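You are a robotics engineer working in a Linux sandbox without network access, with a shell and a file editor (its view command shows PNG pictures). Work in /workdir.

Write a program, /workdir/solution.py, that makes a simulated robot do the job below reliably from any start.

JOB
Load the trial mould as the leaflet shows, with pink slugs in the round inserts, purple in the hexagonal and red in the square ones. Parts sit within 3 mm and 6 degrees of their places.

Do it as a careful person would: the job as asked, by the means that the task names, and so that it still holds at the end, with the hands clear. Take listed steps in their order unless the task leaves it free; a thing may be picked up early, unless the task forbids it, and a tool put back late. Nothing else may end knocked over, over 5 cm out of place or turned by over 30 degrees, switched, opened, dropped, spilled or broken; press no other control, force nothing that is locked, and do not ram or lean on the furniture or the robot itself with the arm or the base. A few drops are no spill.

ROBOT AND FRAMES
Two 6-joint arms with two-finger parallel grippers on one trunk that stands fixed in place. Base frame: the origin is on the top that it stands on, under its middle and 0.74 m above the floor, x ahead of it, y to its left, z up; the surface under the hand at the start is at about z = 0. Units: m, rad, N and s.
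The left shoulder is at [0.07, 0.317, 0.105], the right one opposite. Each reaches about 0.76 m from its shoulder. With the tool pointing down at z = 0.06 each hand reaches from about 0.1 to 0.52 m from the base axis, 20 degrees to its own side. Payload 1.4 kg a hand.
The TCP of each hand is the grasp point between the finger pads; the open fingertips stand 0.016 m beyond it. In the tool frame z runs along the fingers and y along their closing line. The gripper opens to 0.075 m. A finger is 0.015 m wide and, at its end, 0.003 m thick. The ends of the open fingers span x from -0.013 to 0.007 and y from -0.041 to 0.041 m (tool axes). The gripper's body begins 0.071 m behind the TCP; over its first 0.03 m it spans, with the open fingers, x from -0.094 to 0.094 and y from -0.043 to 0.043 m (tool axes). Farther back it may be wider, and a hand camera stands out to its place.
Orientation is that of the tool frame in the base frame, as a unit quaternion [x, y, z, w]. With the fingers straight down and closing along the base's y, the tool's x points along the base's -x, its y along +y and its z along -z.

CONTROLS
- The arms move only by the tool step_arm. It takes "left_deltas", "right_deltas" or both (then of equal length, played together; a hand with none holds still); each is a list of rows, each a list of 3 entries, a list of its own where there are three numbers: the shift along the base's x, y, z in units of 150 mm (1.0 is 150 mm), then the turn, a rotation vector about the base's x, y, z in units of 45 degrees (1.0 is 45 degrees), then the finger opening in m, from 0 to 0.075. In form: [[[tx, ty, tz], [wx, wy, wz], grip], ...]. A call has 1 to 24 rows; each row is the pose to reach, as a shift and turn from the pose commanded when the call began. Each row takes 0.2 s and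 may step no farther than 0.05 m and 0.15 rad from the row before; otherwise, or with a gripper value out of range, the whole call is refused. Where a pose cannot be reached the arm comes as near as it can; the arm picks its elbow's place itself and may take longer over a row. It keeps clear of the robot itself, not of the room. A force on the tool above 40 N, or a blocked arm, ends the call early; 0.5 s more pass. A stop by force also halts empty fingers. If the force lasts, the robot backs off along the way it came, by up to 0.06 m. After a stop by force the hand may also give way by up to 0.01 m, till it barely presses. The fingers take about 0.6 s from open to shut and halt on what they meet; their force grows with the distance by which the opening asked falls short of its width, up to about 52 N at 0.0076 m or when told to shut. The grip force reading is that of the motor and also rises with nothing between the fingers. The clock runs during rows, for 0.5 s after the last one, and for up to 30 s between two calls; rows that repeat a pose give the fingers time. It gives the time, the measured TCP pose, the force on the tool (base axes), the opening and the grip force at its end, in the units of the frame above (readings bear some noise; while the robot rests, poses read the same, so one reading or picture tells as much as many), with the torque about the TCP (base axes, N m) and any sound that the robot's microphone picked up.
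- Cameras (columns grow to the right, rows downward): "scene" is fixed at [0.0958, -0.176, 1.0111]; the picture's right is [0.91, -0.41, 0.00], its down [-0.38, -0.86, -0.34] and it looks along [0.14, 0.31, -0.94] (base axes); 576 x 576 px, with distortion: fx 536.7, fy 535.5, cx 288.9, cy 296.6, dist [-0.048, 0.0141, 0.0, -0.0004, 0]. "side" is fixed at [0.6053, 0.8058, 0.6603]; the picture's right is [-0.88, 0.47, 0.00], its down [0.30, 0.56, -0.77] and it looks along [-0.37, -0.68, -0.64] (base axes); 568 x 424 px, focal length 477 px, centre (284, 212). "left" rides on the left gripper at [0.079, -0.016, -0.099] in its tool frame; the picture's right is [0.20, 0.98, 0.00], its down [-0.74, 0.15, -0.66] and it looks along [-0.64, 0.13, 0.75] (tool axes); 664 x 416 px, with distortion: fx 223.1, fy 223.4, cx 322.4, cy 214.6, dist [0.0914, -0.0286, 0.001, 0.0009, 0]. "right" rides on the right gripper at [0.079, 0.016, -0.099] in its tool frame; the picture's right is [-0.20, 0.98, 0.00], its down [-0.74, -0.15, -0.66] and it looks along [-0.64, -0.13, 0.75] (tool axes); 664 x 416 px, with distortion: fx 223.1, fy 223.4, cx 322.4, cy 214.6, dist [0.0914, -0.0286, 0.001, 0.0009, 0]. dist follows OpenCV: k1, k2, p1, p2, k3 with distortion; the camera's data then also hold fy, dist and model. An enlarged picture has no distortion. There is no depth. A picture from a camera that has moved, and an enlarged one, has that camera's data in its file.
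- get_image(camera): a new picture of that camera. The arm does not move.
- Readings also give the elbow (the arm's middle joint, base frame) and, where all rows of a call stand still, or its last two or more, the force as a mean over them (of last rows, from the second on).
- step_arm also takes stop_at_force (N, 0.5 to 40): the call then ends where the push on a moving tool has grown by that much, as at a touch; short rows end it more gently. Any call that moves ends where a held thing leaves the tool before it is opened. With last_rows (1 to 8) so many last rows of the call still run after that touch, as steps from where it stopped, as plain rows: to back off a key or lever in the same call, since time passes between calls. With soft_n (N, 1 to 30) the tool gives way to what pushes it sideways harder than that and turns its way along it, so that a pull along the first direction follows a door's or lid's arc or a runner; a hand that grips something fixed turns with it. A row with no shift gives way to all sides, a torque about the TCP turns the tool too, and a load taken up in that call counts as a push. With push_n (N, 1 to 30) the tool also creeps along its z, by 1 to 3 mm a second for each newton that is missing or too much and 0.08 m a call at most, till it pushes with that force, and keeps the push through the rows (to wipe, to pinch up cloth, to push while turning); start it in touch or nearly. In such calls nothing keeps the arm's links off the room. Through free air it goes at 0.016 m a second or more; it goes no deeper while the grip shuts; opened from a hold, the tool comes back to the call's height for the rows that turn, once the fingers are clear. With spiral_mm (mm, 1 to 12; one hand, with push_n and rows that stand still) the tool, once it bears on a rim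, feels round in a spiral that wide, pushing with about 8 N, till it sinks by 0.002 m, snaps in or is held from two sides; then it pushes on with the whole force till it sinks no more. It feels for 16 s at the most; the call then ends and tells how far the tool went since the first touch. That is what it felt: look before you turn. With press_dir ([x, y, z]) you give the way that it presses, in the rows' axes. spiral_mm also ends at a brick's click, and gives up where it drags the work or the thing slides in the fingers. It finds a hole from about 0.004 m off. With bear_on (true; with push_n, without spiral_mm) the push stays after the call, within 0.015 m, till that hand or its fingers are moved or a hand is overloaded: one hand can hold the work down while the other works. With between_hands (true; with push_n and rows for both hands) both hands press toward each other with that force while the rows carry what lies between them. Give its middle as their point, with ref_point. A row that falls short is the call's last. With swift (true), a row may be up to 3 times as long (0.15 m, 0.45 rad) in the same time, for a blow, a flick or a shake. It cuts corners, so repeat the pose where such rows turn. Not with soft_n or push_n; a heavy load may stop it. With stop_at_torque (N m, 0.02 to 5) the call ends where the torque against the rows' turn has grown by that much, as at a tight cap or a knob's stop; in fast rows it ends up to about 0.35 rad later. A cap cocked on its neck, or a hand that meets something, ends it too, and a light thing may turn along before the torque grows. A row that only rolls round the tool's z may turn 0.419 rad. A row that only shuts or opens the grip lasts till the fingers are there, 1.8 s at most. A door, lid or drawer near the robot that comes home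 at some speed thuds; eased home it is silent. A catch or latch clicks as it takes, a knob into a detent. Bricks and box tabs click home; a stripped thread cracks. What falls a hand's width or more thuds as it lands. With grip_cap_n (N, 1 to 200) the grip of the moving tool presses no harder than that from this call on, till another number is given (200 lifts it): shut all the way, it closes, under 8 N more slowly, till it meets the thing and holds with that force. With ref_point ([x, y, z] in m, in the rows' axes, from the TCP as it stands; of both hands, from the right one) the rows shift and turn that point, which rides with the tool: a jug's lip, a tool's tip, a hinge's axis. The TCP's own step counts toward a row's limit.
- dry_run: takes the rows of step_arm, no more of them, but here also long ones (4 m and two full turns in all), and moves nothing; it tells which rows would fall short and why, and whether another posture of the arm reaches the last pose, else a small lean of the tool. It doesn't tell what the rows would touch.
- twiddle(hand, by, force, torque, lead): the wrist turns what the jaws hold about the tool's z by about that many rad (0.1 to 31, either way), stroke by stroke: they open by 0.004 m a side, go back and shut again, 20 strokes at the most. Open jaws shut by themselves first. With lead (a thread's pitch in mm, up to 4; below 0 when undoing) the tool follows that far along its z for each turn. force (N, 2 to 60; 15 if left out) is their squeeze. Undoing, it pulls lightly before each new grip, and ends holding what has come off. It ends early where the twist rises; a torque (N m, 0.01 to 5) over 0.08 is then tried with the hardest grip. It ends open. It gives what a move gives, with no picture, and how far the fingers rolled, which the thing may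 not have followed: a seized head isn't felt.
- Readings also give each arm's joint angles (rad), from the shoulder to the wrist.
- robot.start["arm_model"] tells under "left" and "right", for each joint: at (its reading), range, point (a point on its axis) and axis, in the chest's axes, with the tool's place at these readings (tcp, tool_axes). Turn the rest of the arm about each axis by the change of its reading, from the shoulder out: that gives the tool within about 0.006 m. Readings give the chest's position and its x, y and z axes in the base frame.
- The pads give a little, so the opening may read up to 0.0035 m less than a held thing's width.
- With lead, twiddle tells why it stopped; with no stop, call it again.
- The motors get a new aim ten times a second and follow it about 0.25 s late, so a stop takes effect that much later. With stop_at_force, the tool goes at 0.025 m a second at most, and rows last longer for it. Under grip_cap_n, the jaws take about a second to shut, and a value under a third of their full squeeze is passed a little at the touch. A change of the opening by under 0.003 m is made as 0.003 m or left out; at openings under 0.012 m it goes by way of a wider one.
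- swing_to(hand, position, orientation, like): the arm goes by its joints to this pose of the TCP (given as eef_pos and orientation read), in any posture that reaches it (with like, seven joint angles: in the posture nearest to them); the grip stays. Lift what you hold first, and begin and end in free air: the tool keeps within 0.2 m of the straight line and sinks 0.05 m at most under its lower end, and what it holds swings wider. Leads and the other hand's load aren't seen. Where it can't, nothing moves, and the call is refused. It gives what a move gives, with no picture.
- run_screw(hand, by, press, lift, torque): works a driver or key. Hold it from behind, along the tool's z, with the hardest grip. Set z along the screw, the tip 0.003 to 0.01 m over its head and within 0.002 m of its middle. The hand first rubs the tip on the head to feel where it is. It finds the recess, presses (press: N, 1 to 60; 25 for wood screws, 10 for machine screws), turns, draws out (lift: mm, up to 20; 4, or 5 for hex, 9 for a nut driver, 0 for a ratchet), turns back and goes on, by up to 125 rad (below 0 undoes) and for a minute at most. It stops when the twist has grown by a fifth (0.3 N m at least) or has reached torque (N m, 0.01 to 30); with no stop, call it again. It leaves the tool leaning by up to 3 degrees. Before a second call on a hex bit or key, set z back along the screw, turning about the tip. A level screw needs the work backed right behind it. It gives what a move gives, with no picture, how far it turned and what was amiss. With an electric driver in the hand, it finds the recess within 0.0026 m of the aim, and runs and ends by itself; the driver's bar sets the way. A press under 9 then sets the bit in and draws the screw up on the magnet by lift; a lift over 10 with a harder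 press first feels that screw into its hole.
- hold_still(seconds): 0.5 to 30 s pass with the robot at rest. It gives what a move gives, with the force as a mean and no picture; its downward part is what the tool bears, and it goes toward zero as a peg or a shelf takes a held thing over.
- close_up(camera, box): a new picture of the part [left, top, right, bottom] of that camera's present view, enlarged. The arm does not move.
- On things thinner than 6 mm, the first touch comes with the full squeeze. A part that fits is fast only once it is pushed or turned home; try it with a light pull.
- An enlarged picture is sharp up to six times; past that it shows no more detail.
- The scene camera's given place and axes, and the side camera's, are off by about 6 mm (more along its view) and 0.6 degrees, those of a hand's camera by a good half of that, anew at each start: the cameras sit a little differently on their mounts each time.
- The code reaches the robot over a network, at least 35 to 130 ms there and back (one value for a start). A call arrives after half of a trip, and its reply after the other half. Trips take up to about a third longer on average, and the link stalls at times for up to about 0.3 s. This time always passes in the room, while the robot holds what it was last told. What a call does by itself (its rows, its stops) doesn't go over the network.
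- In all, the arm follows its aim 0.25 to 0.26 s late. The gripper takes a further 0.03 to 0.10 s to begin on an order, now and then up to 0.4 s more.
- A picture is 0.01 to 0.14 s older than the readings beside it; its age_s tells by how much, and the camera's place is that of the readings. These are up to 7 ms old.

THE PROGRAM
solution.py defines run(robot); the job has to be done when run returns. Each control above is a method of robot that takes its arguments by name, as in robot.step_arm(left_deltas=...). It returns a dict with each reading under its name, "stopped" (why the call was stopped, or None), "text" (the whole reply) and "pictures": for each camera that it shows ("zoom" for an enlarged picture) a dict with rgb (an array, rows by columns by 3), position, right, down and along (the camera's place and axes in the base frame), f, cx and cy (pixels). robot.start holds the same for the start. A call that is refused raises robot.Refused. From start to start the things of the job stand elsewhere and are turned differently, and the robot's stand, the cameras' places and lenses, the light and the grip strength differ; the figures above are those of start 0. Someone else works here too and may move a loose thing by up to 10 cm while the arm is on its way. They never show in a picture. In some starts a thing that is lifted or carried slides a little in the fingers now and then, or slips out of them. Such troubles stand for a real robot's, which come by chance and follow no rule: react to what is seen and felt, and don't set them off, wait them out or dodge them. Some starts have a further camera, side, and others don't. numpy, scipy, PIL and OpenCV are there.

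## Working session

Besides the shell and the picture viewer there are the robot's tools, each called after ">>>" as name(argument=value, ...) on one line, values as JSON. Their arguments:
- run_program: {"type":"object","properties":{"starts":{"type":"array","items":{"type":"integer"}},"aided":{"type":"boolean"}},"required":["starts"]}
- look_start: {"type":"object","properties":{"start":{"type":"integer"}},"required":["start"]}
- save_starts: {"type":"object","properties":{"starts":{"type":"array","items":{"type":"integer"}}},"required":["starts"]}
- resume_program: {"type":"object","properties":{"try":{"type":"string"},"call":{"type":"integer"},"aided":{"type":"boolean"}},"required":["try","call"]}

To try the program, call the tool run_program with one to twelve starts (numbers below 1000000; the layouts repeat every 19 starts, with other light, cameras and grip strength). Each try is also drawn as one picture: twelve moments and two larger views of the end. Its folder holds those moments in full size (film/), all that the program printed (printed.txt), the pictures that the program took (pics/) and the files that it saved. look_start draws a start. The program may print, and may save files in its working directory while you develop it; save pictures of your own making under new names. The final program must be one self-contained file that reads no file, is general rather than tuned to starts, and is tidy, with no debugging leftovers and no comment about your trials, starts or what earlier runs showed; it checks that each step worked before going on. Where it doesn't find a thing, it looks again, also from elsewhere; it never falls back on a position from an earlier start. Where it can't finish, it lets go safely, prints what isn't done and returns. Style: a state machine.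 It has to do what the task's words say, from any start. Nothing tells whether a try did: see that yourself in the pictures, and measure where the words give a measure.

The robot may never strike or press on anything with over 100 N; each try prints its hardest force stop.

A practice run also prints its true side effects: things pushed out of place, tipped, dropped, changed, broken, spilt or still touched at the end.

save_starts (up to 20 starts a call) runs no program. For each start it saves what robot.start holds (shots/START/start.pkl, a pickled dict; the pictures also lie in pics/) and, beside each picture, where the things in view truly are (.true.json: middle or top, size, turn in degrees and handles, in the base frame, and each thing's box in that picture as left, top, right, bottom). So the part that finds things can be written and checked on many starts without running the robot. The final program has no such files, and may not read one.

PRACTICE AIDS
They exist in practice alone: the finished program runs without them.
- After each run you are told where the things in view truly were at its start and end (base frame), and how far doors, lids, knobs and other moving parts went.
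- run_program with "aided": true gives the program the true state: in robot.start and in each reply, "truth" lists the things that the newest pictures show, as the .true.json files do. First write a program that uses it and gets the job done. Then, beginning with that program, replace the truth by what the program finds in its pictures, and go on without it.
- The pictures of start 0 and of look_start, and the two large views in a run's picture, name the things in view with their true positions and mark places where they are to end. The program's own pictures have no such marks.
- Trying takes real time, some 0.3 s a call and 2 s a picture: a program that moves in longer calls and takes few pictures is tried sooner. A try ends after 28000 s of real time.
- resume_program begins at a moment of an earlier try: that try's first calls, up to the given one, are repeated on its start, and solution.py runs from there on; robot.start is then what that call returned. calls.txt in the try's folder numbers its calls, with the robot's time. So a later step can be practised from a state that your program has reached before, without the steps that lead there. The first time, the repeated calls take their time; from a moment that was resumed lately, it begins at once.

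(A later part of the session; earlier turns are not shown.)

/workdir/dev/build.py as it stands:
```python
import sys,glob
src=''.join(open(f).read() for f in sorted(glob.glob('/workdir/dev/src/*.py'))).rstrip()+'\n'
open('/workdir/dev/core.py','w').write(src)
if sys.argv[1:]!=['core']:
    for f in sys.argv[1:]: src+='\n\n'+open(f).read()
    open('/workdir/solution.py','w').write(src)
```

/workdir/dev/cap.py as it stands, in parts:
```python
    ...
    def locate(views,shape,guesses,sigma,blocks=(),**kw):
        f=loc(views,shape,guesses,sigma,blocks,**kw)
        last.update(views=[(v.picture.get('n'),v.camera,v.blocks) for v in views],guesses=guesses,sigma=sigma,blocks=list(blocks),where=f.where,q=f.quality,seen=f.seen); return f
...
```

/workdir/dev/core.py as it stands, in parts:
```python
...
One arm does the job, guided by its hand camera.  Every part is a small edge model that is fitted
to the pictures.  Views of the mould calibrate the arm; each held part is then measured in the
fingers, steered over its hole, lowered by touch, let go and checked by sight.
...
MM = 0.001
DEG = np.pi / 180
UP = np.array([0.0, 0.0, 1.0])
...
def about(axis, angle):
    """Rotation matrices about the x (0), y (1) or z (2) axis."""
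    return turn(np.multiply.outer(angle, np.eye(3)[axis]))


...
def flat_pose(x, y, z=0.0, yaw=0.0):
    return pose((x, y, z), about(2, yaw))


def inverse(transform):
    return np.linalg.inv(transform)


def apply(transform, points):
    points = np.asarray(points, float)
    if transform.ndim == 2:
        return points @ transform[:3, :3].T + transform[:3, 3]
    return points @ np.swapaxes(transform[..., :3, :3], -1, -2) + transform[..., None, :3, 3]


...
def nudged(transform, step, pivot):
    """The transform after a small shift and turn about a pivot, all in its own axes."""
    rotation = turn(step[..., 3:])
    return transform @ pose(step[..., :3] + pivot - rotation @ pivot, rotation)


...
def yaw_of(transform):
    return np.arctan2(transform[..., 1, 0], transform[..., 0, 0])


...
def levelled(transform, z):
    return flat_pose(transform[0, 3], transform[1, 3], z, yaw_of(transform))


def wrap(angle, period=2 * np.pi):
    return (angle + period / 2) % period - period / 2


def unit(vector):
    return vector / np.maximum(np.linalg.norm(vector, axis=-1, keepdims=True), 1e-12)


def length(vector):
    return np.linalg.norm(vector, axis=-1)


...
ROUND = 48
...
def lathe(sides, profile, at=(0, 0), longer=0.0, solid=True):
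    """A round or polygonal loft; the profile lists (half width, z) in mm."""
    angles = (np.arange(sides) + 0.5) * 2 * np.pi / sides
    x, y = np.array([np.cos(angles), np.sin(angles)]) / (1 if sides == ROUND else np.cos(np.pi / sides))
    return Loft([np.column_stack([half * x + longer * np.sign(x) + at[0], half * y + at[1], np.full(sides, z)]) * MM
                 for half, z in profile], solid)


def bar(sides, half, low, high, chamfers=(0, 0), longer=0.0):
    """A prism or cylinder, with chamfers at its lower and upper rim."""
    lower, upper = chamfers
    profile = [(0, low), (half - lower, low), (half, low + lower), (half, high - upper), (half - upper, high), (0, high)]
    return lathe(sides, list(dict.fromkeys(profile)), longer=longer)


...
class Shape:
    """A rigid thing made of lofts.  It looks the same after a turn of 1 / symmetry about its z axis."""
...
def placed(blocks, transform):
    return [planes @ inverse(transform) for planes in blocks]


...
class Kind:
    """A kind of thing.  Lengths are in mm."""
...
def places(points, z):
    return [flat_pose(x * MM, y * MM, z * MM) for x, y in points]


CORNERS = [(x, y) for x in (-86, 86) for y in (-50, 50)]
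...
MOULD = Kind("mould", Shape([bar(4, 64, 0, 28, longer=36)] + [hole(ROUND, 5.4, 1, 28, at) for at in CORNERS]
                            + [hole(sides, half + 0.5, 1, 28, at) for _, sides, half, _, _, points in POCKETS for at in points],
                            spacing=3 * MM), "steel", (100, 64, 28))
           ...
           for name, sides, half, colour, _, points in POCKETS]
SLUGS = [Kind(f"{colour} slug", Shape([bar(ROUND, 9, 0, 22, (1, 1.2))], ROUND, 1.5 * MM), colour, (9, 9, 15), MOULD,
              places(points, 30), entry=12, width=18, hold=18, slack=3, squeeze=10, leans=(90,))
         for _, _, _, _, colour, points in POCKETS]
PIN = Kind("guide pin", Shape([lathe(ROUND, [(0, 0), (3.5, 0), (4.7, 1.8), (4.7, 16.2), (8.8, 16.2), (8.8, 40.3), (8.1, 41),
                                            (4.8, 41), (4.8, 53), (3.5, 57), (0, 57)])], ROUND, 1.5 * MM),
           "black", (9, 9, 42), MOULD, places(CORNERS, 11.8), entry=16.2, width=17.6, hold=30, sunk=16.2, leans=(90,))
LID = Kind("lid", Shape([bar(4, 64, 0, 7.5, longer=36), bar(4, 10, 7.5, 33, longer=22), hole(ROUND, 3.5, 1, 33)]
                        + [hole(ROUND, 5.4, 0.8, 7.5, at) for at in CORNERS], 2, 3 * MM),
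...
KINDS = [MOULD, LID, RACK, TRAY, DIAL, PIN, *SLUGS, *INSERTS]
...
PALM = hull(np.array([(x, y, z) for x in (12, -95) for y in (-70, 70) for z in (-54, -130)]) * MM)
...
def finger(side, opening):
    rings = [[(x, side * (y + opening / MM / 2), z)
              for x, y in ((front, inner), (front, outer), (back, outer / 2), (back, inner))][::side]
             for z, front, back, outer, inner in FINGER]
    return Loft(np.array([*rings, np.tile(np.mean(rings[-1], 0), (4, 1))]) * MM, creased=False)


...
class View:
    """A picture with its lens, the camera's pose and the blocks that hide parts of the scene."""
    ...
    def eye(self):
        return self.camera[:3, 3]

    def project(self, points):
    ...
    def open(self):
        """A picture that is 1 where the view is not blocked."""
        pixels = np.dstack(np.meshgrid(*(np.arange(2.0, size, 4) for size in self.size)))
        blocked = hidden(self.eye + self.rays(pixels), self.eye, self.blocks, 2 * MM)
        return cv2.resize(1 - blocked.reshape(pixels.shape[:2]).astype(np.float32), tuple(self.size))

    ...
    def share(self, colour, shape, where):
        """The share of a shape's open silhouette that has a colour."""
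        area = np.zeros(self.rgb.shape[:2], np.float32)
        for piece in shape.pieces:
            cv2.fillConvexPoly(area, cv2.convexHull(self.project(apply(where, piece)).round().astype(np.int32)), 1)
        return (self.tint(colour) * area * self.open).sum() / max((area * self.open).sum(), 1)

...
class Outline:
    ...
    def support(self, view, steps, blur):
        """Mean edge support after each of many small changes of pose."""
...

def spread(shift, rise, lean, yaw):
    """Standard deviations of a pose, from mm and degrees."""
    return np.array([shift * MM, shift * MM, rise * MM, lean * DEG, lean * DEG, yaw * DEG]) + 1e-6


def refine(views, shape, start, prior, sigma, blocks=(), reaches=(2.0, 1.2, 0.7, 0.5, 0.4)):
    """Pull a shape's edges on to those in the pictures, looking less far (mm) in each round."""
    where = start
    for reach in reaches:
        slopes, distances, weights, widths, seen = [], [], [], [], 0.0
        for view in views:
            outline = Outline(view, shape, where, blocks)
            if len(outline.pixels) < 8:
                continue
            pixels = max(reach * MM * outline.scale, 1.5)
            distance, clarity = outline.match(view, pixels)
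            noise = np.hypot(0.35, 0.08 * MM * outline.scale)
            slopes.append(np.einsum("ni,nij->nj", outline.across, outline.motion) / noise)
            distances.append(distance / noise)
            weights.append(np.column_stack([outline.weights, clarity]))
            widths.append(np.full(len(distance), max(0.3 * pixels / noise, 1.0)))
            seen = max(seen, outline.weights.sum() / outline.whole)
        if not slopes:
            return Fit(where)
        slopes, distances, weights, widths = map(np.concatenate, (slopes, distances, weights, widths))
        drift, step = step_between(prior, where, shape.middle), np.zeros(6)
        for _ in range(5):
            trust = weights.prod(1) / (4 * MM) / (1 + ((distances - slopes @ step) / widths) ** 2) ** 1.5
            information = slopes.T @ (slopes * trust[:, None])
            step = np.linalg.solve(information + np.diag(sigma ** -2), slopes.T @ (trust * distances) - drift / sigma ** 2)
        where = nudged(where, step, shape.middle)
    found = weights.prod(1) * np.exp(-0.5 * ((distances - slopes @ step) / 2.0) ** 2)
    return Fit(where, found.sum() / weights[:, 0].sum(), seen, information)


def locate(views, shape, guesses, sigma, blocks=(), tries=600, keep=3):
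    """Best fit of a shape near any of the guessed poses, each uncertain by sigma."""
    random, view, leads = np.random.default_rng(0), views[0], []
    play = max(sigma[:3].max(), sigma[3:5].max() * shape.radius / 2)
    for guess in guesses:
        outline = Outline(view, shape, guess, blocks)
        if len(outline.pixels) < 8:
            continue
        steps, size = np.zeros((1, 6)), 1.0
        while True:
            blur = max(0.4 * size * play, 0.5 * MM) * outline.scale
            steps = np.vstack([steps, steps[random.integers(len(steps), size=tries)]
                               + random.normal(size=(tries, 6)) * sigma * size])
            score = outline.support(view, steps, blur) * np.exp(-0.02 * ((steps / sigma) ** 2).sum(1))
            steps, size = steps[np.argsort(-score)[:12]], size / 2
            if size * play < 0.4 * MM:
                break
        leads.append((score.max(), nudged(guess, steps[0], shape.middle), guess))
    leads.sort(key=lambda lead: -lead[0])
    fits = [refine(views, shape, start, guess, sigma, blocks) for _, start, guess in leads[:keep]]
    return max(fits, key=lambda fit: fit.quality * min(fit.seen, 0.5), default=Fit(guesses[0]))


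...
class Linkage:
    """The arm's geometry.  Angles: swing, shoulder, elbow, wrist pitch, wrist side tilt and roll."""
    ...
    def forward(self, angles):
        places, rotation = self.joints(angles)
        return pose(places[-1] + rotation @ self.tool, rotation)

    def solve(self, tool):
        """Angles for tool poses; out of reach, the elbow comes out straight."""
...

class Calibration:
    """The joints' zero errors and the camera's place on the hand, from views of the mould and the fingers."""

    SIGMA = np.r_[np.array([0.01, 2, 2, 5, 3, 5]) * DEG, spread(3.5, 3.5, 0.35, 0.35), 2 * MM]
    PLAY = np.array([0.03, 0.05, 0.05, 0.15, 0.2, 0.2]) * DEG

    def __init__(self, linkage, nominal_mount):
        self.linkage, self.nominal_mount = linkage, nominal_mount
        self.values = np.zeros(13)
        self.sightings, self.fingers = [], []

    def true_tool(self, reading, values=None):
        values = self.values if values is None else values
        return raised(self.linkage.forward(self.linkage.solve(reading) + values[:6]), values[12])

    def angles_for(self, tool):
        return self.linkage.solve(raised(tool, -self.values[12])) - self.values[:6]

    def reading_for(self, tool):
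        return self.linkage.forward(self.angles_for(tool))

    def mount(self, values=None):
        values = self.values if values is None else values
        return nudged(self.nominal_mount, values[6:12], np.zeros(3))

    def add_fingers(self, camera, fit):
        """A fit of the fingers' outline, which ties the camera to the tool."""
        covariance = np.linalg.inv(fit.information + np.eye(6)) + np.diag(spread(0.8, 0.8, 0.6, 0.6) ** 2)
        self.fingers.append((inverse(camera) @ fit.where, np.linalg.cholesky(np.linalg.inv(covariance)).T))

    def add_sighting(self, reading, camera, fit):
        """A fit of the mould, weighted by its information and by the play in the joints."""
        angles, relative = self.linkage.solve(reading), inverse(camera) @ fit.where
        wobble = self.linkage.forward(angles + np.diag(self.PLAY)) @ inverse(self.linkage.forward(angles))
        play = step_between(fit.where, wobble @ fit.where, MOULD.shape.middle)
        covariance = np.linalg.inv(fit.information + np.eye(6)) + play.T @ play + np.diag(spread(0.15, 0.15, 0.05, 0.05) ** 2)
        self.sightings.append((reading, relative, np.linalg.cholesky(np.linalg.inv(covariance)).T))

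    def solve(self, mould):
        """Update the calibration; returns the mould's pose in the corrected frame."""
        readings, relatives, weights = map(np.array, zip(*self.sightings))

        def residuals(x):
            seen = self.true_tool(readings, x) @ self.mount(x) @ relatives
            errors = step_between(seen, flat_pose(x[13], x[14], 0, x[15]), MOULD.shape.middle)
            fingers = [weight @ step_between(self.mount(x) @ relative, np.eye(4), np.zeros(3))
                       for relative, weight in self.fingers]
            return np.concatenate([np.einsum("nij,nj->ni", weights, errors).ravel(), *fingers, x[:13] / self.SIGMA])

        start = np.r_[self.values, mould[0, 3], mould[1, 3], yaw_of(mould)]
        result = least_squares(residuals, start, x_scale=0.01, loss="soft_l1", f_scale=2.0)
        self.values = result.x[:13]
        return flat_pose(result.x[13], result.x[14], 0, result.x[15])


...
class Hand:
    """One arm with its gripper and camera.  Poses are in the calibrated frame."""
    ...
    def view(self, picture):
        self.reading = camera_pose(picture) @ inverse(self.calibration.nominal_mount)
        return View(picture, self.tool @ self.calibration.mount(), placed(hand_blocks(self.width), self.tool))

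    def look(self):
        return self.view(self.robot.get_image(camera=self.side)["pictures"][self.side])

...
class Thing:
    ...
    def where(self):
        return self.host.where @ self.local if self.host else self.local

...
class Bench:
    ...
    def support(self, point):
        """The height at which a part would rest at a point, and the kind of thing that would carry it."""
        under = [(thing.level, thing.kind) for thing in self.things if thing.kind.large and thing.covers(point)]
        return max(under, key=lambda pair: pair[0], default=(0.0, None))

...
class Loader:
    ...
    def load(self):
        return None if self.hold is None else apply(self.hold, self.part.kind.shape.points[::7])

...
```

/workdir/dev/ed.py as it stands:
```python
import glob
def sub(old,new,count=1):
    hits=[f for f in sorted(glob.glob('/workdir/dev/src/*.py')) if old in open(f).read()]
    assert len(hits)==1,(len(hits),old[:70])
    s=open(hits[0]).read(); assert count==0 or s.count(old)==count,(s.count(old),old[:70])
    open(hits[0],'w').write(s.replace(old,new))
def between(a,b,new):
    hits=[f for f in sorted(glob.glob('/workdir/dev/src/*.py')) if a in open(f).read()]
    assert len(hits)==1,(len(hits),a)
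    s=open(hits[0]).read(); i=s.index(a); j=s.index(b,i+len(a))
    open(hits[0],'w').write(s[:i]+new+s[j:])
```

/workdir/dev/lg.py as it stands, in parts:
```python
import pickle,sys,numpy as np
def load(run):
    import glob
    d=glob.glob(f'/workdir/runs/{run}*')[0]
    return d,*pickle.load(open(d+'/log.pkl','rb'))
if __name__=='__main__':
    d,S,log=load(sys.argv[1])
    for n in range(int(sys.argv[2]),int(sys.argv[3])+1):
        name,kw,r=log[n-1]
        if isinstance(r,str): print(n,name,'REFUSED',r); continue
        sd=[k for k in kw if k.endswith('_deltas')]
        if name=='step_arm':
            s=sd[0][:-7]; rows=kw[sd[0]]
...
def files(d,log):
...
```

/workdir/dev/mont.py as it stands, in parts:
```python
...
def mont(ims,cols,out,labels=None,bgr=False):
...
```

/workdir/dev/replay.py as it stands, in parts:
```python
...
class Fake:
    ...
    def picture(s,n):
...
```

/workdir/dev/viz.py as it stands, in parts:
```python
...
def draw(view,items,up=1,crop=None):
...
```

```bash
cd /workdir/dev; cat > /tmp/e1.py <<'E'
import sys; sys.path.insert(0,'/workdir/dev')
from ed import *
between('def spread(','def refine(','''def spread(shift, rise, lean, yaw):
    """Standard deviations of a pose along and about the base axes, from mm and degrees."""
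    return np.array([shift * MM, shift * MM, rise * MM, lean * DEG, lean * DEG, yaw * DEG]) + 1e-6


def own_axes(where):
    """The matrix that takes a step in a pose's own axes to the base axes."""
    return np.kron(np.eye(2), where[:3, :3])


''')
sub('''    where = start
    for reach in reaches:''','''    where, stiffness = start, own_axes(prior).T @ np.diag(sigma ** -2) @ own_axes(prior)
    for reach in reaches:''')
sub('np.linalg.solve(information + np.diag(sigma ** -2), slopes.T @ (trust * distances) - drift / sigma ** 2)','np.linalg.solve(information + stiffness, slopes.T @ (trust * distances) - stiffness @ drift)')
sub('score = outline.support(view, steps, blur)','score = outline.support(view, steps @ own_axes(guess), blur)')
sub('nudged(guess, steps[0], shape.middle)','nudged(guess, steps[0] @ own_axes(guess), shape.middle)')
E
python /tmp/e1.py; python build.py core; cat > cases.py <<'E'
from viz import *
from replay import Fake
import glob,os
K={k.name:k for k in KINDS}; _F={}
def fake(run):
    if run not in _F: _F[run]=Fake(run)
    return _F[run]
def allcases(pat='*'):
    for f in sorted(glob.glob(f'/workdir/cases/{pat}.pkl')):
        E=pickle.load(open(f,'rb')); run=os.path.basename(f)[:-4]
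        for i,e in enumerate(E): e['run']=run; e['next']=E[i+1] if i+1<len(E) else None; yield e
def views(e): return [View(fake(e['run']).picture(n),c,b) for n,c,b in e['views']]
E
cat > held.py <<'E'
from cases import *
def held(word):
    out=[]
    for e in allcases():
        m=e['next']
        if e['tag']=='hold' and word in e['kind'] and m and m['kind']=='mould' and e['where'][2,3]<.06 and e['q']>.6:
            M=[t for t in e['truth'] if t['name']=='mould base']; C=[t for t in e['truth'] if word.split()[-1] in t['name'] and t['foot_top_z'][0]>0.0305 and length(np.array(t['centre'][:2])-e['where'][:2,3])<0.025]
            if M and C:
                yaw=M[0]['yaw']*DEG; d=wrap(yaw_of(m['where'])-yaw,np.pi)
                true=apply(m['where'],(0,0,.014))+about(2,d)@(np.array(C[0]['centre'])-M[0]['centre'])
                out.append((e,views(e)[0],true))
    return out
def score(shape,H,sig=spread(2,2,3,3)):
    R=[]
    for e,v,true in H:
        f=refine([v],shape,e['where'],e['where'],spread(8,8,3,3),e['blocks'],(.7,.5,.4,.4,.4))
        err=apply(f.where,shape.middle)-true; ray=unit(true-v.eye); fw=unit(ray*[1,1,0])
        R.append([err@ray/MM,err@fw/MM,err@np.cross(UP,fw)/MM,err[2]/MM,f.quality])
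    return np.array(R)
if __name__=='__main__':
    for w in ['round insert','hexagonal insert','square insert','pink slug','purple slug','red slug','guide pin']:
        H=held(w); R=score(K[w].shape,H); print(w,len(H),R.mean(0),R.std(0))
    ims=[]
    for w in ['pink slug','purple slug','red slug','guide pin']:
        e,v,t=held(w)[0]; im=draw(v,[(K[w].shape,e['where'],e['blocks'])],up=2); c=(v.project(apply(e['where'],K[w].shape.middle))*2).astype(int)
        x0,y0=np.clip(c-250,0,np.array([1328,832])-500); ims.append(im[y0:y0+500,x0:x0+500])
    mont(ims,4,'/workdir/pics/tmp.png')
E
python held.py
```

```text
round insert 12 [-0.58 -0.22 -0.2   0.56  0.88] [0.38 0.3  0.42 0.47 0.04]
hexagonal insert 12 [-0.45 -0.13  0.05  0.45  0.84] [0.3  0.47 0.42 0.27 0.02]
square insert 13 [-0.39  0.09  0.18  0.54  0.9 ] [0.36 0.41 0.46 0.32 0.03]
pink slug 4 [ 1.1   1.06 -0.43 -0.56  0.93] [0.36 0.4  0.42 0.37 0.01]
purple slug 10 [ 0.63  0.42  0.23 -0.46  0.89] [2.02 1.28 0.51 1.61 0.07]
red slug 8 [ 1.04  0.71  0.38 -0.77  0.9 ] [0.45 0.46 0.32 0.43 0.01]
guide pin 7 [-2.63 -1.58 -0.12  2.26  0.82] [1.43 1.27 0.61 0.77 0.02]
```

View /workdir/pics/tmp.png

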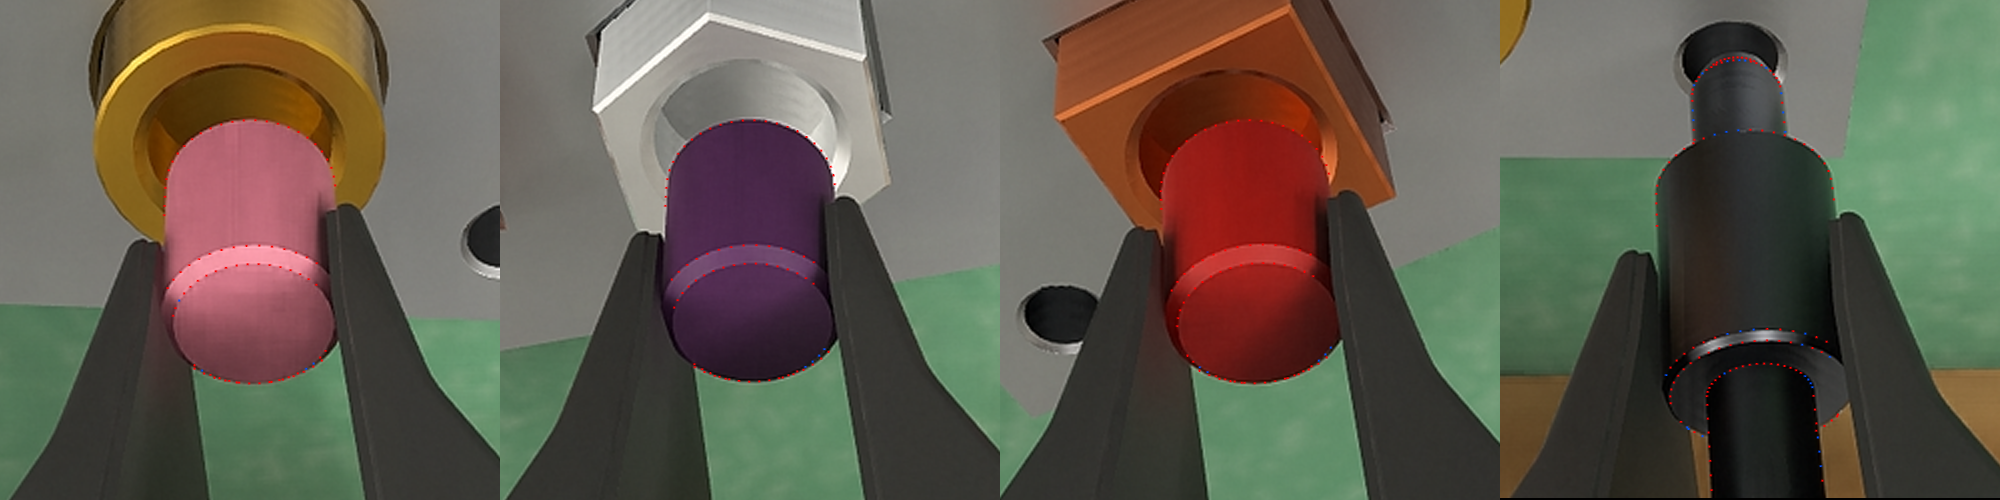

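```bash
cd /workdir/dev; cat > held2.py <<'E'
from held import *
H=held('pink slug')+held('red slug')+[h for h in held('purple slug') if h[0]['q']>.85]
for r,h,c0,c1 in [(9,22,1,1.2),(8.9,22,1,1.2),(8.9,21.8,1,1.2),(8.9,22,1.2,1.2),(8.93,22,1.2,1.2),(9,22,1.5,1.5),(8.95,22,1.5,1.2),(8.9,22,1.5,1.2)]:
    R=score(Shape([bar(ROUND,r,0,h,(c0,c1))],ROUND,1.5*MM),H); print(r,h,c0,c1,np.round(np.median(R,0),3).tolist(),R.std(0))
H=held('guide pin')
def pin(R,r,c,lo,hi,t0,t1): return Shape([lathe(ROUND,[(0,0),(r-t0[0],0),(r,t0[1]),(r,lo),(R-c,lo),(R,lo+c),(R,hi-c),(R-c,hi),(r,hi),(r,57-t1[1]),(r-t1[0],57),(0,57)])],ROUND,1.5*MM)
for p in [(9,5,.7,16,41,(1.2,1.8),(1.3,4)),(9,4.9,.7,16,41,(1.2,1.8),(1.3,4)),(8.95,4.9,.7,16,41,(1.2,1.8),(1.3,4)),(8.95,4.9,.6,16,41,(1.5,1.5),(1.3,4)),(8.95,4.9,.6,16,41,(1.5,2.5),(1.3,4)),(8.95,4.9,.6,16,41,(1.3,4),(1.3,4)),(8.95,4.9,.6,16,41,(1,1),(1.3,4)),(8.95,4.9,.6,16,41,(2,2),(1.3,4)),(8.95,4.9,.6,16,41,(2,3),(1.3,4))]:
    R=score(pin(*p),H); print(p,np.round(np.median(R,0),3).tolist(),R.std(0))
E
python held2.py; python - <<'E'
import sys; sys.path.insert(0,'/workdir/dev')
from cases import *
ims=[]
for e in allcases('012_start10[024]'):
    if e['kind']=='guide pin' and e['q']>.75 and (e['tag']=='hold' and e['where'][2,3]>.07 or e['tag']=='sight') and len(ims)<40:
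        v=views(e)[0]; c=v.project(apply(e['where'],PIN.shape.middle)).astype(int); x0=np.clip(c[0]-110,0,664-220)
        ims.append((e['tag'],v.rgb[:,x0:x0+220]))
a=[i for t,i in ims if t=='hold'][::3][:4]+[i for t,i in ims if t=='sight'][1::4][:4]
g=lambda im: cv2.resize((255*(im/255)**.6).astype(np.uint8),None,fx=1.1,fy=1.1)
mont([g(i) for i in a],8,'/workdir/pics/tmp.png')
E
```

```text
9 22 1 1.2 [1.266, 0.855, 0.043, -0.944, 0.918] [0.42 0.43 0.48 0.43 0.02]
8.9 22 1 1.2 [0.162, 0.198, 0.036, -0.035, 0.925] [0.41 0.43 0.47 0.4  0.02]
8.9 21.8 1 1.2 [-0.265, -0.016, 0.043, 0.296, 0.92] [0.41 0.42 0.47 0.4  0.02]
8.9 22 1.2 1.2 [-0.187, -0.017, 0.044, 0.197, 0.92] [0.41 0.42 0.47 0.4  0.02]
8.93 22 1.2 1.2 [0.151, 0.176, 0.046, -0.064, 0.917] [0.41 0.42 0.47 0.41 0.02]
9 22 1.5 1.5 [-0.723, -0.276, 0.079, 0.661, 0.81] [0.47 0.42 0.45 0.46 0.02]
8.95 22 1.5 1.2 [-0.156, -0.035, 0.066, 0.138, 0.897] [0.43 0.41 0.47 0.44 0.01]
8.9 22 1.5 1.2 [-0.678, -0.345, 0.06, 0.566, 0.907] [0.42 0.41 0.47 0.41 0.02]
(9, 5, 0.7, 16, 41, (1.2, 1.8), (1.3, 4)) [-0.37, 0.025, -0.294, 0.87, 0.852] [0.55 0.65 0.59 0.29 0.02]
(9, 4.9, 0.7, 16, 41, (1.2, 1.8), (1.3, 4)) [-0.979, -0.246, -0.281, 1.252, 0.88] [0.59 0.64 0.59 0.36 0.02]
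(8.95, 4.9, 0.7, 16, 41, (1.2, 1.8), (1.3, 4)) [-1.37, -0.307, -0.286, 1.486, 0.883] [0.64 0.66 0.59 0.41 0.02]
(8.95, 4.9, 0.6, 16, 41, (1.5, 1.5), (1.3, 4)) [-0.747, -0.132, -0.285, 1.11, 0.876] [0.55 0.64 0.6  0.31 0.02]
(8.95, 4.9, 0.6, 16, 41, (1.5, 2.5), (1.3, 4)) [-0.576, -0.133, -0.284, 0.934, 0.897] [0.58 0.68 0.6  0.27 0.02]
(8.95, 4.9, 0.6, 16, 41, (1.3, 4), (1.3, 4)) [-0.687, -0.1, -0.285, 1.053, 0.892] [0.56 0.65 0.6  0.28 0.01]
(8.95, 4.9, 0.6, 16, 41, (1, 1), (1.3, 4)) [-1.441, -0.499, -0.286, 1.465, 0.85] [0.55 0.55 0.59 0.43 0.02]
(8.95, 4.9, 0.6, 16, 41, (2, 2), (1.3, 4)) [-0.898, -0.075, -0.284, 1.167, 0.875] [0.63 0.66 0.6  0.4  0.02]
(8.95, 4.9, 0.6, 16, 41, (2, 3), (1.3, 4)) [-0.701, -0.195, -0.284, 1.056, 0.885] [0.56 0.65 0.6  0.31 0.02]
```

View /workdir/pics/tmp.png

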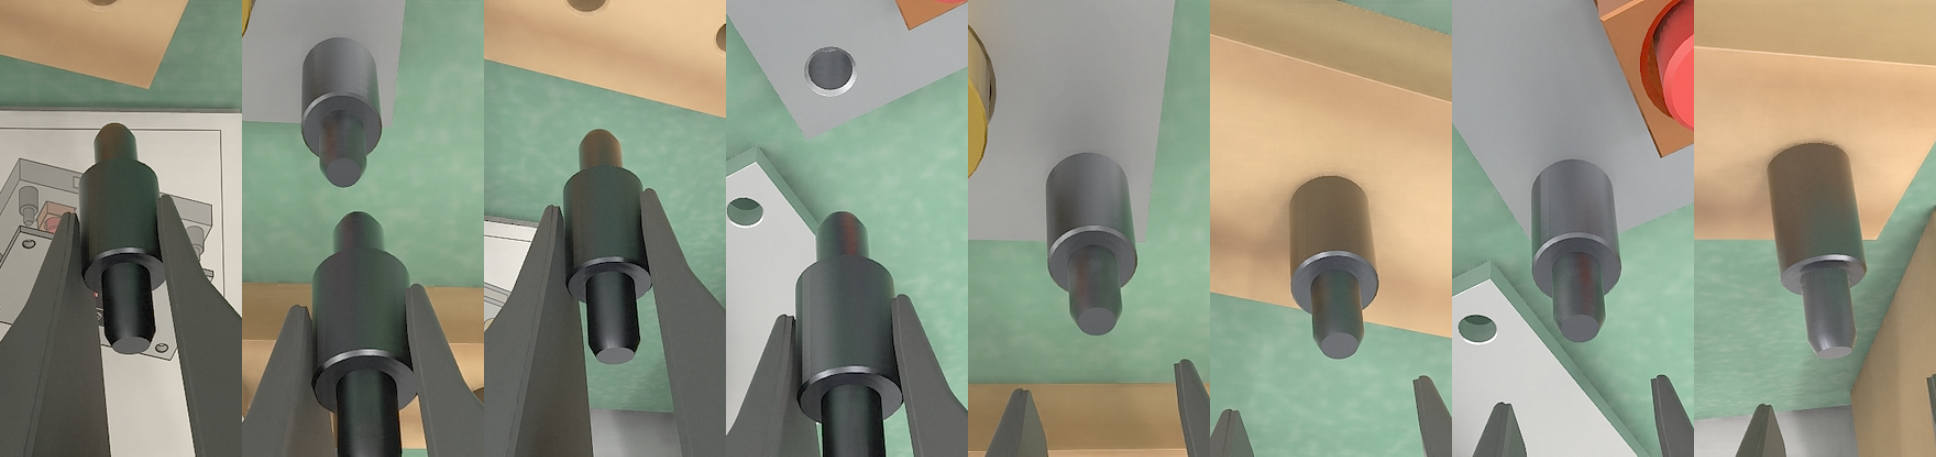

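```bash
cd /workdir/dev; cat > held2.py <<'E'
from held import *
H=held('guide pin')
G=[(e,views(e)[0],apply(e['where'],PIN.shape.middle)) for e in allcases() if e['kind']=='guide pin' and e['q']>.75 and e['tag']=='sight'][::3]
def pin(R,r,c,lo,t): 
    half=[(0,0),(r-t[0],0),(r,t[1]),(r,lo),(R-c,lo),(R,lo+c)]
    return Shape([lathe(ROUND,half+[(a,57-z) for a,z in half[::-1]])],ROUND,1.5*MM)
for p in [(9,4.95,.7,16,(1.5,4)),(9,4.95,.8,16,(1.5,4)),(9,4.95,.6,16,(1.5,4)),(9,4.95,.7,16,(1.5,3)),(9,4.95,.7,16,(1.8,4)),(9,4.9,.7,16,(1.5,4)),(9,5,.7,16,(1.5,4)),(8.95,4.95,.7,16,(1.5,4)),(9,4.95,.7,15.7,(1.5,4)),(9,4.95,.7,16.3,(1.5,4))]:
    R=score(pin(*p),H); Q=score(pin(*p),G); print(p,np.round(np.median(R,0),3).tolist(),R.std(0),np.round(np.median(Q,0)[[0,4]],3).tolist())
E
python held2.py
```

```text
(9, 4.95, 0.7, 16, (1.5, 4)) [-0.581, -0.247, -0.289, 0.99, 0.895] [0.51 0.62 0.59 0.28 0.02] [2.051, 0.84]
(9, 4.95, 0.8, 16, (1.5, 4)) [-1.122, -0.397, -0.288, 1.305, 0.877] [0.57 0.65 0.59 0.34 0.02] [2.177, 0.821]
(9, 4.95, 0.6, 16, (1.5, 4)) [-0.152, -0.01, -0.29, 0.673, 0.888] [0.49 0.63 0.6  0.23 0.02] [2.439, 0.842]
(9, 4.95, 0.7, 16, (1.5, 3)) [-0.58, -0.212, -0.288, 0.973, 0.921] [0.52 0.63 0.59 0.28 0.02] [2.15, 0.831]
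(9, 4.95, 0.7, 16, (1.8, 4)) [-0.657, -0.354, -0.288, 0.994, 0.864] [0.49 0.61 0.6  0.3  0.02] [2.183, 0.782]
(9, 4.9, 0.7, 16, (1.5, 4)) [-0.763, -0.322, -0.279, 1.092, 0.878] [0.53 0.63 0.6  0.29 0.02] [1.889, 0.831]
(9, 5, 0.7, 16, (1.5, 4)) [-0.356, -0.165, -0.294, 0.78, 0.895] [0.51 0.65 0.6  0.26 0.03] [2.307, 0.842]
(8.95, 4.95, 0.7, 16, (1.5, 4)) [-0.899, -0.3, -0.291, 1.161, 0.898] [0.54 0.64 0.59 0.3  0.02] [1.588, 0.858]
(9, 4.95, 0.7, 15.7, (1.5, 4)) [0.581, 1.117, -0.293, 0.21, 0.845] [0.93 0.93 0.6  0.26 0.02] [3.102, 0.789]
(9, 4.95, 0.7, 16.3, (1.5, 4)) [-1.975, -0.785, -0.289, 1.941, 0.855] [0.87 0.78 0.59 0.59 0.03] [2.845, 0.792]
```

```bash
cd /workdir/dev; cat > /tmp/e2.py <<'E'
import sys; sys.path.insert(0,'/workdir/dev')
from ed import *
sub('bar(ROUND, 9, 0, 22, (1, 1.2))','bar(ROUND, 8.9, 0, 22, (1.1, 1.2))')
between('PIN = Kind(','LID = Kind(','''HALF_PIN = [(0, 0), (3.55, 0), (4.95, 3.2), (4.95, 16), (8.35, 16), (8.95, 16.6)]
PIN = Kind("guide pin", Shape([lathe(ROUND, HALF_PIN + [(half, 57 - z) for half, z in HALF_PIN[::-1]])], ROUND, 1.5 * MM),
           "black", (9, 9, 42), MOULD, places(CORNERS, 12), entry=16, width=17.9, hold=30, sunk=16, leans=(90,))
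''')
E
python /tmp/e2.py; python build.py core; cat > zerr.py <<'E'
from cases import *
last=None
for e in allcases():
    if e['tag']=='sight' and e['state']=='run' or e['tag']=='sight' and e['hold'] is None and e['kind']!='mould':
        if e['q']<.7 or not any(k==e['kind'] and not h and length(w[:3,3]-e['guesses'][0][:3,3])<1e-6 for k,w,h in e['things']) or e['tool'][2,3]>.085+(e['kind']=='guide pin')*.02: continue
        v=views(e)[0]; k=K[e['kind']]; f=refine([v],k.shape,e['where'],e['where'],spread(8,8,3,3),e['blocks'])
        lv={'slug':4,'pin':12,'insert':0}[e['kind'].split()[1]]
        r=fake(e['run']); side='left' if e['where'][1,3]>0.1 or r.start['pictures'] and [k for n,kw,_ in r.calls for k in kw if k.endswith('_deltas')][-1][0]=='l' else 'right'
        L=Linkage(r.start['arm_model'][side],r.start['chest position']); o=f.where[:2,3]-L.foot[:2]; u=unit(np.r_[o,0])
        if last!=e['run']: print('\n'+e['run'],end=': '); last=e['run']
        print('%s(r%.0f a%.0f z%+.1f l%+.1f)'%(e['kind'].split()[1][0],length(o)/MM,np.arctan2(o[1],o[0])/DEG,f.where[2,3]/MM-lv,f.where[:3,2]@u/DEG),end=' ')
E
python zerr.py; python - <<'E'
import sys; sys.path.insert(0,'/workdir/dev')
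from cases import *
print()
for run in ['012_start103','012_start110','012_start100']:
  for kind in ('square insert','round insert'):
    for e in [e for e in allcases(run) if e['kind']==kind and e['q']>.75 and e['tag']=='recognise'][:2]:
        v=views(e)[0]; area=np.zeros(v.rgb.shape[:2],np.float32)
        for p in K[kind].shape.pieces: cv2.fillConvexPoly(area,cv2.convexHull(v.project(apply(e['where'],p)).round().astype(np.int32)),1)
        h=v.hsv[(area*v.open)>.9]; print(run,kind,'share %.2f'%v.share(K[kind].colour,K[kind].shape,e['where']),np.percentile(h,[10,30,50,70,90],axis=0).T.round(2).tolist())
E
```

```text
012_start100: i(r322 a50 z+3.0 l-0.1) i(r282 a62 z+4.0 l-0.6) i(r279 a37 z+1.6 l+0.1) i(r246 a27 z+0.3 l+0.2) i(r179 a39 z+0.7 l+0.3) i(r146 a71 z+1.9 l-0.6) s(r407 a-72 z+10.3 l-1.6) s(r406 a-72 z+10.2 l-1.6) s(r377 a-78 z+10.0 l-1.6) s(r389 a-73 z+9.6 l-1.6) s(r389 a-73 z+9.7 l-1.6) s(r333 a-73 z+7.8 l-1.3) s(r329 a-60 z+6.8 l-1.1) s(r292 a-66 z+6.3 l-1.2) p(r416 a18 z+0.7 l+0.4) p(r391 a13 z+0.9 l+0.0) 
012_start101: i(r330 a-3 z+1.7 l+0.0) i(r312 a52 z+4.4 l-0.2) i(r291 a36 z+2.8 l-0.0) i(r211 a76 z+3.0 l-0.2) i(r205 a52 z+2.7 l-0.2) i(r197 a91 z+2.4 l-1.1) s(r390 a-69 z+3.6 l-0.5) s(r354 a-74 z+3.2 l-0.4) s(r353 a-63 z+2.8 l-0.4) s(r323 a-55 z+2.2 l-0.2) s(r322 a-55 z+1.6 l-0.2) s(r315 a-68 z+1.9 l-0.4) s(r315 a-68 z+2.3 l-0.4) s(r280 a-60 z+2.0 l-0.3) 
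012_start102: i(r507 a38 z+5.6 l-0.3) i(r389 a37 z+3.2 l-0.3) i(r281 a40 z+1.8 l+0.1) i(r266 a58 z+2.5 l+0.1) i(r270 a34 z+1.0 l+0.3) i(r263 a73 z+3.2 l-0.2) i(r118 a22 z+1.1 l+0.2) i(r130 a24 z+0.8 l+0.4) s(r353 a-58 z+4.7 l-0.7) s(r320 a-51 z+3.7 l-0.6) s(r317 a-64 z+4.7 l-0.7) s(r293 a-42 z+3.1 l-0.4) s(r280 a-56 z+3.6 l-0.6) s(r248 a-47 z+2.8 l-0.5) p(r463 a26 z+2.6 l-0.1) p(r440 a21 z+2.3 l-0.1) p(r423 a15 z+1.8 l-0.0) p(r423 a15 z+1.5 l+0.0) p(r411 a8 z+1.6 l+0.0) 
012_start103: i(r458 a58 z+4.3 l-1.2) i(r340 a86 z+5.9 l-0.6) i(r337 a52 z+2.5 l-0.1) i(r338 a52 z+2.3 l-0.1) i(r323 a41 z+0.7 l+0.1) i(r222 a64 z+2.0 l+0.0) 
012_start104: i(r407 a45 z+6.7 l-1.0) i(r327 a34 z+3.7 l-0.3) i(r303 a17 z+2.1 l-0.4) i(r277 a68 z+5.8 l-0.9) i(r256 a25 z+1.7 l-0.1) i(r187 a39 z+1.6 l-0.0) s(r379 a-65 z+6.7 l-1.1) s(r371 a-72 z+7.9 l-1.2) s(r326 a-62 z+5.7 l-0.9) s(r317 a-71 z+6.7 l-1.1) s(r274 a-60 z+4.4 l-0.8) s(r263 a-70 z+4.9 l-1.0) p(r460 a27 z+4.7 l-0.5) p(r435 a21 z+4.2 l-0.2) p(r414 a16 z+3.1 l-0.1) p(r414 a15 z+3.6 l-0.2) 
012_start110: i(r489 a56 z+4.8 l-0.6) i(r466 a49 z+4.4 l-0.9) i(r423 a54 z+3.3 l-0.5) i(r356 a46 z+1.2 l-0.0) i(r325 a70 z+3.4 l-0.2) i(r329 a73 z+3.9 l-0.5) i(r225 a67 z+2.8 l-0.3) 
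012_start103 square insert share 0.45 [[14.73, 22.93, 25.24, 39.99, 42.26], [0.59, 0.67, 0.7, 0.72, 0.96], [0.23, 0.26, 0.41, 0.65, 0.96]]
012_start103 square insert share 0.29 [[15.29, 27.31, 34.56, 44.31, 48.98], [0.42, 0.51, 0.54, 0.61, 0.93], [0.22, 0.28, 0.37, 0.79, 1.0]]
012_start103 round insert share 0.79 [[34.15, 44.63, 69.5, 71.15, 75.27], [0.64, 0.72, 0.77, 0.79, 0.98], [0.26, 0.29, 0.32, 0.44, 0.62]]
012_start103 round insert share 0.81 [[34.2, 44.47, 68.13, 69.54, 72.62], [0.63, 0.71, 0.77, 0.79, 0.97], [0.26, 0.3, 0.32, 0.35, 0.59]]
012_start110 square insert share 0.80 [[13.46, 21.49, 33.91, 35.35, 36.48], [0.69, 0.73, 0.75, 0.76, 0.97], [0.33, 0.36, 0.38, 0.54, 0.95]]
012_start110 square insert share 0.67 [[14.41, 27.48, 34.7, 36.14, 38.01], [0.62, 0.67, 0.74, 0.76, 0.93], [0.34, 0.38, 0.39, 0.41, 0.86]]
012_start110 round insert share 0.80 [[32.01, 41.28, 63.48, 64.78, 67.57], [0.65, 0.73, 0.78, 0.8, 0.98], [0.32, 0.35, 0.37, 0.43, 0.76]]
012_start110 round insert share 0.59 [[33.23, 50.87, 60.04, 64.23, 68.59], [0.42, 0.6, 0.75, 0.79, 0.99], [0.33, 0.38, 0.45, 0.8, 1.0]]
012_start100 square insert share 0.49 [[14.25, 21.31, 37.07, 38.54, 41.75], [0.58, 0.71, 0.73, 0.75, 0.96], [0.24, 0.29, 0.3, 0.58, 0.65]]
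012_start100 square insert share 0.76 [[16.55, 20.87, 22.04, 23.79, 70.32], [0.37, 0.69, 0.73, 0.76, 0.9], [0.2, 0.32, 0.61, 0.75, 0.85]]
012_start100 round insert share 0.75 [[32.35, 40.55, 62.51, 65.55, 68.91], [0.69, 0.77, 0.8, 0.82, 0.99], [0.26, 0.28, 0.3, 0.51, 0.58]]
012_start100 round insert share 0.78 [[35.45, 40.09, 41.87, 49.51, 75.49], [0.59, 0.71, 0.77, 0.8, 0.93], [0.23, 0.31, 0.56, 0.66, 0.72]]
```

```bash
cd /workdir/dev; cat > /tmp/e3.py <<'E'
import sys; sys.path.insert(0,'/workdir/dev')
from ed import *
between('class Calibration:','    def mount(self','''class Calibration:
    """The errors of the arm's joints, its stand and its camera's place, from views of the mould and the fingers.

    The values are six joint offsets, six for the camera, and the stand's height and two leans."""

    SIGMA = np.r_[np.array([0.01, 2, 2, 5, 3, 5]) * DEG, spread(3.5, 3.5, 0.35, 0.35), 2 * MM, 1.5 * DEG, 1.5 * DEG]
    PLAY = np.array([0.03, 0.05, 0.05, 0.15, 0.2, 0.2]) * DEG

    def __init__(self, linkage, nominal_mount):
        self.linkage, self.nominal_mount = linkage, nominal_mount
        self.values = np.zeros(len(self.SIGMA))
        self.sightings, self.fingers = [], []

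    def stand(self, values):
        return nudged(np.eye(4), np.r_[0, 0, values[12:15], 0], self.linkage.foot)

    def true_tool(self, reading, values=None):
        values = self.values if values is None else values
        return self.stand(values) @ self.linkage.forward(self.linkage.solve(reading) + values[:6])

    def angles_for(self, tool):
        return self.linkage.solve(inverse(self.stand(self.values)) @ tool) - self.values[:6]

    def reading_for(self, tool):
        return self.linkage.forward(self.angles_for(tool))

''')
sub('flat_pose(x[13], x[14], 0, x[15])','flat_pose(x[-3], x[-2], 0, x[-1])')
sub('x[:13] / self.SIGMA','x[:-3] / self.SIGMA')
sub('''        self.values = result.x[:13]
        return flat_pose(result.x[13], result.x[14], 0, result.x[15])''','''        self.values, (x, y, yaw) = result.x[:-3], result.x[-3:]
        return flat_pose(x, y, 0, yaw)''')
E
python /tmp/e3.py; python build.py core; cat > cal2.py <<'E'
from cases import *
for run in ['012_start100','012_start101','012_start102','012_start103','012_start104','012_start110']:
    E=list(allcases(run)); r=fake(run); side=[k for n,kw,_ in r.calls for k in kw if k.endswith('_deltas')][-1][:-7]
    hand=Hand(r,side); C=hand.calibration; hand.width=.075
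    cal=[e for e in E if e['tag']=='calibrate']; mould=levelled(cal[-1]['where'],0); ns=[e['n'] for e in cal]
    def add(n,rough=None):
        global mould
        v=hand.view(r.picture(n))
        if rough is not None:
            fg=locate([View(v.picture,v.camera,placed([PALM],hand.tool))],Shape([finger(1,hand.width),finger(-1,hand.width)]),[hand.tool],spread(3.5,3.5,.35,.35))
            if fg.quality>.7: C.add_fingers(v.camera,fg)
        g=mould if rough is None else v.camera@inverse(rough['views'][0][1])@rough['where']
        f=locate([v],MOULD.shape,[g],spread(4,3,1,1),tries=1500)
        if f.quality>.55 and f.seen>.5: C.add_sighting(hand.reading,v.camera,f); mould=C.solve(mould); return 1
        return 0
    def report(tag):
        Z=[]
        for e in E:
            if e['tag']=='sight' and e['hold'] is None and e['kind']!='mould' and e['q']>.7 and e['tool'][2,3]<.085+(e['kind']=='guide pin')*.02 and any(k==e['kind'] and not h and length(w[:3,3]-e['guesses'][0][:3,3])<1e-6 for k,w,h in e['things']):
                v=hand.view(r.picture(e['views'][0][0])); w=v.camera@inverse(e['views'][0][1])@e['where']
                Z.append(w[2,3]/MM-{'slug':3,'pin':14.2,'insert':0.5}[e['kind'].split()[1]])
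        print(run[-3:],tag,'j',C.values[:6]/DEG,'z',round(C.values[12]/MM,1),'lean',C.values[13:]/DEG,'zerr',np.round(Z,0).astype(int).tolist())
    for e in cal: add(e['n'],e)
    report('7 ')
    wides=[n for n in range(ns[-1]+1,len(r.calls)) if r.calls[n-1][0]=='get_image'][:9]
    k=[add(n) for n in wides]
    report('+%d'%sum(k))
E
python cal2.py
```

```text
100 7  j [ 0.   -0.85  0.83 -1.47 -0.17  1.35] z 0.8 lean [ 0.43 -0.  ] zerr [5, 6, 3, 1, 1, 3, 8, 8, 8, 7, 8, 6, 5, 5, 2, 2]
100 +4 j [-0.    0.57  0.7  -1.53 -0.33  1.01] z 0.6 lean [ 0.15 -1.26] zerr [1, 1, 1, 0, 0, 0, 3, 3, 3, 3, 3, 2, 2, 2, 1, 1]
101 7  j [ 0.   -1.47  0.83  1.84  0.32  0.24] z 1.2 lean [0.48 0.7 ] zerr [1, 8, 5, 6, 5, 6, 4, 3, 2, 2, 1, 2, 2, 2]
101 +4 j [ 0.   -0.58  1.43  1.01  0.53 -0.09] z 4.8 lean [0.08 0.19] zerr [0, 4, 2, 3, 3, 3, 2, 2, 2, 1, 1, 1, 1, 1]
102 7  j [-0.   -0.78  0.04 -1.62  0.74  1.48] z 0.7 lean [-0.08  0.29] zerr [5, 3, 1, 2, 1, 3, 1, 0, 6, 4, 6, 3, 4, 3, 2, 2, 1, 1, 1]
102 +5 j [-0.    0.15 -0.03 -1.71  0.53  1.1 ] z 0.4 lean [ 0.08 -0.58] zerr [5, 2, 1, 1, 0, 1, 1, 0, 2, 2, 2, 2, 2, 1, 2, 2, 1, 1, 1]
103 7  j [-0.    0.38 -0.12 -1.67  0.21  3.57] z 1.5 lean [-0.85 -0.75] zerr [0, -1, -1, -1, -2, -2]
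103 +5 j [ 0.    0.47  0.21 -1.97 -0.47  2.51] z 2.7 lean [-0.14 -0.67] zerr [3, 2, 1, 1, 0, 0]
104 7  j [-0.   -0.87  0.3  -2.79 -0.39 -0.88] z 0.8 lean [ 0.22 -0.02] zerr [7, 4, 2, 6, 2, 2, 6, 7, 5, 6, 3, 4, 4, 4, 3, 4]
104 +4 j [-0.    0.35  0.11 -2.83 -0.49 -1.24] z 0.6 lean [ 0.08 -1.02] zerr [4, 2, 2, 3, 1, 1, 2, 2, 2, 2, 1, 1, 3, 3, 2, 3]
110 7  j [-0.   -0.4   0.89  1.48 -1.76  2.46] z 0.7 lean [-0.55 -0.38] zerr [3, 3, 1, 0, 1, 1, 1]
110 +4 j [ 0.    0.29  0.79  1.5  -1.93  2.07] z 0.2 lean [-0.13 -0.91] zerr [3, 3, 1, 0, 0, 1, 1]
```

```bash
cd /workdir/dev; cat > held3.py <<'E'
from held import *
H=held('pink slug')+held('red slug')+[h for h in held('purple slug') if h[0]['q']>.85]
def seated(word):
    return [(e,views(e)[0],apply(e['guesses'][0],K[e['kind']].shape.middle)) for e in allcases() if word in e['kind'] and e['tag']=='sight' and e['q']>.7 and any(k==e['kind'] and h and length(w[:3,3]-e['guesses'][0][:3,3])<1e-6 for k,w,h in e['things'])]
G=seated('slug')
for r,h,c0,c1 in [(8.9,22,1.1,1.2),(8.95,22,1.2,1.2),(8.95,22,1.4,1.2),(8.9,22,1.1,1.1),(9,21.5,1.2,1.2),(8.95,21.7,1.2,1.2),(8.95,22,1.2,1.15),(8.95,22,1.2,1.3)]:
    s=Shape([bar(ROUND,r,0,h,(c0,c1))],ROUND,1.5*MM); R=score(s,H); Q=score(s,G); print(r,h,c0,c1,np.round(np.median(R,0),2).tolist(),np.round(np.median(Q,0),2).tolist(),Q.std(0))
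for w in ['round insert','hexagonal insert','square insert','guide pin']:
    Q=score(K[w].shape,seated(w)); print(w,np.median(Q,0),Q.std(0))
print(np.median(score(PIN.shape,held('guide pin')),0))
E
python held3.py
```

```text
8.9 22 1.1 1.2 [-0.02, 0.08, 0.04, 0.07, 0.92] [-3.11, -1.98, -0.18, 2.31, 0.87] [0.45 0.6  0.64 0.34 0.02]
8.95 22 1.2 1.2 [0.38, 0.3, 0.05, -0.25, 0.92] [-2.21, -1.55, -0.18, 1.5, 0.87] [0.45 0.6  0.65 0.33 0.02]
8.95 22 1.4 1.2 [0.03, 0.08, 0.06, 0.01, 0.91] [-2.21, -1.55, -0.18, 1.5, 0.87] [0.45 0.6  0.65 0.34 0.02]
8.9 22 1.1 1.1 [0.47, 0.35, 0.04, -0.29, 0.91] [-2.88, -1.93, -0.17, 2.08, 0.85] [0.46 0.6  0.64 0.36 0.03]
9 21.5 1.2 1.2 [-0.3, -0.05, 0.11, 0.35, 0.87] [-1.47, -1.11, -0.17, 0.95, 0.87] [0.45 0.61 0.65 0.33 0.02]
8.95 21.7 1.2 1.2 [-0.27, -0.02, 0.06, 0.29, 0.9] [-2.34, -1.55, -0.18, 1.65, 0.87] [0.45 0.61 0.65 0.33 0.02]
8.95 22 1.2 1.15 [0.58, 0.41, 0.05, -0.42, 0.91] [-2.03, -1.54, -0.17, 1.34, 0.86] [0.46 0.6  0.65 0.34 0.02]
8.95 22 1.2 1.3 [-0.06, 0.1, 0.05, 0.12, 0.91] [-2.45, -1.63, -0.19, 1.78, 0.86] [0.47 0.61 0.65 0.34 0.02]
round insert [-1.26 -0.42  0.21  1.2   0.87] [0.38 0.46 0.36 0.31 0.02]
hexagonal insert [-0.95 -0.67  0.25  0.68  0.79] [0.32 0.51 0.69 0.21 0.03]
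square insert [-0.77 -0.   -0.03  0.78  0.87] [0.36 0.54 0.39 0.33 0.03]
guide pin [-0.7  -0.07 -0.24  0.92  0.88] [0.54 0.44 0.68 0.44 0.02]
[-0.43 -0.04 -0.29  0.92  0.93]
```

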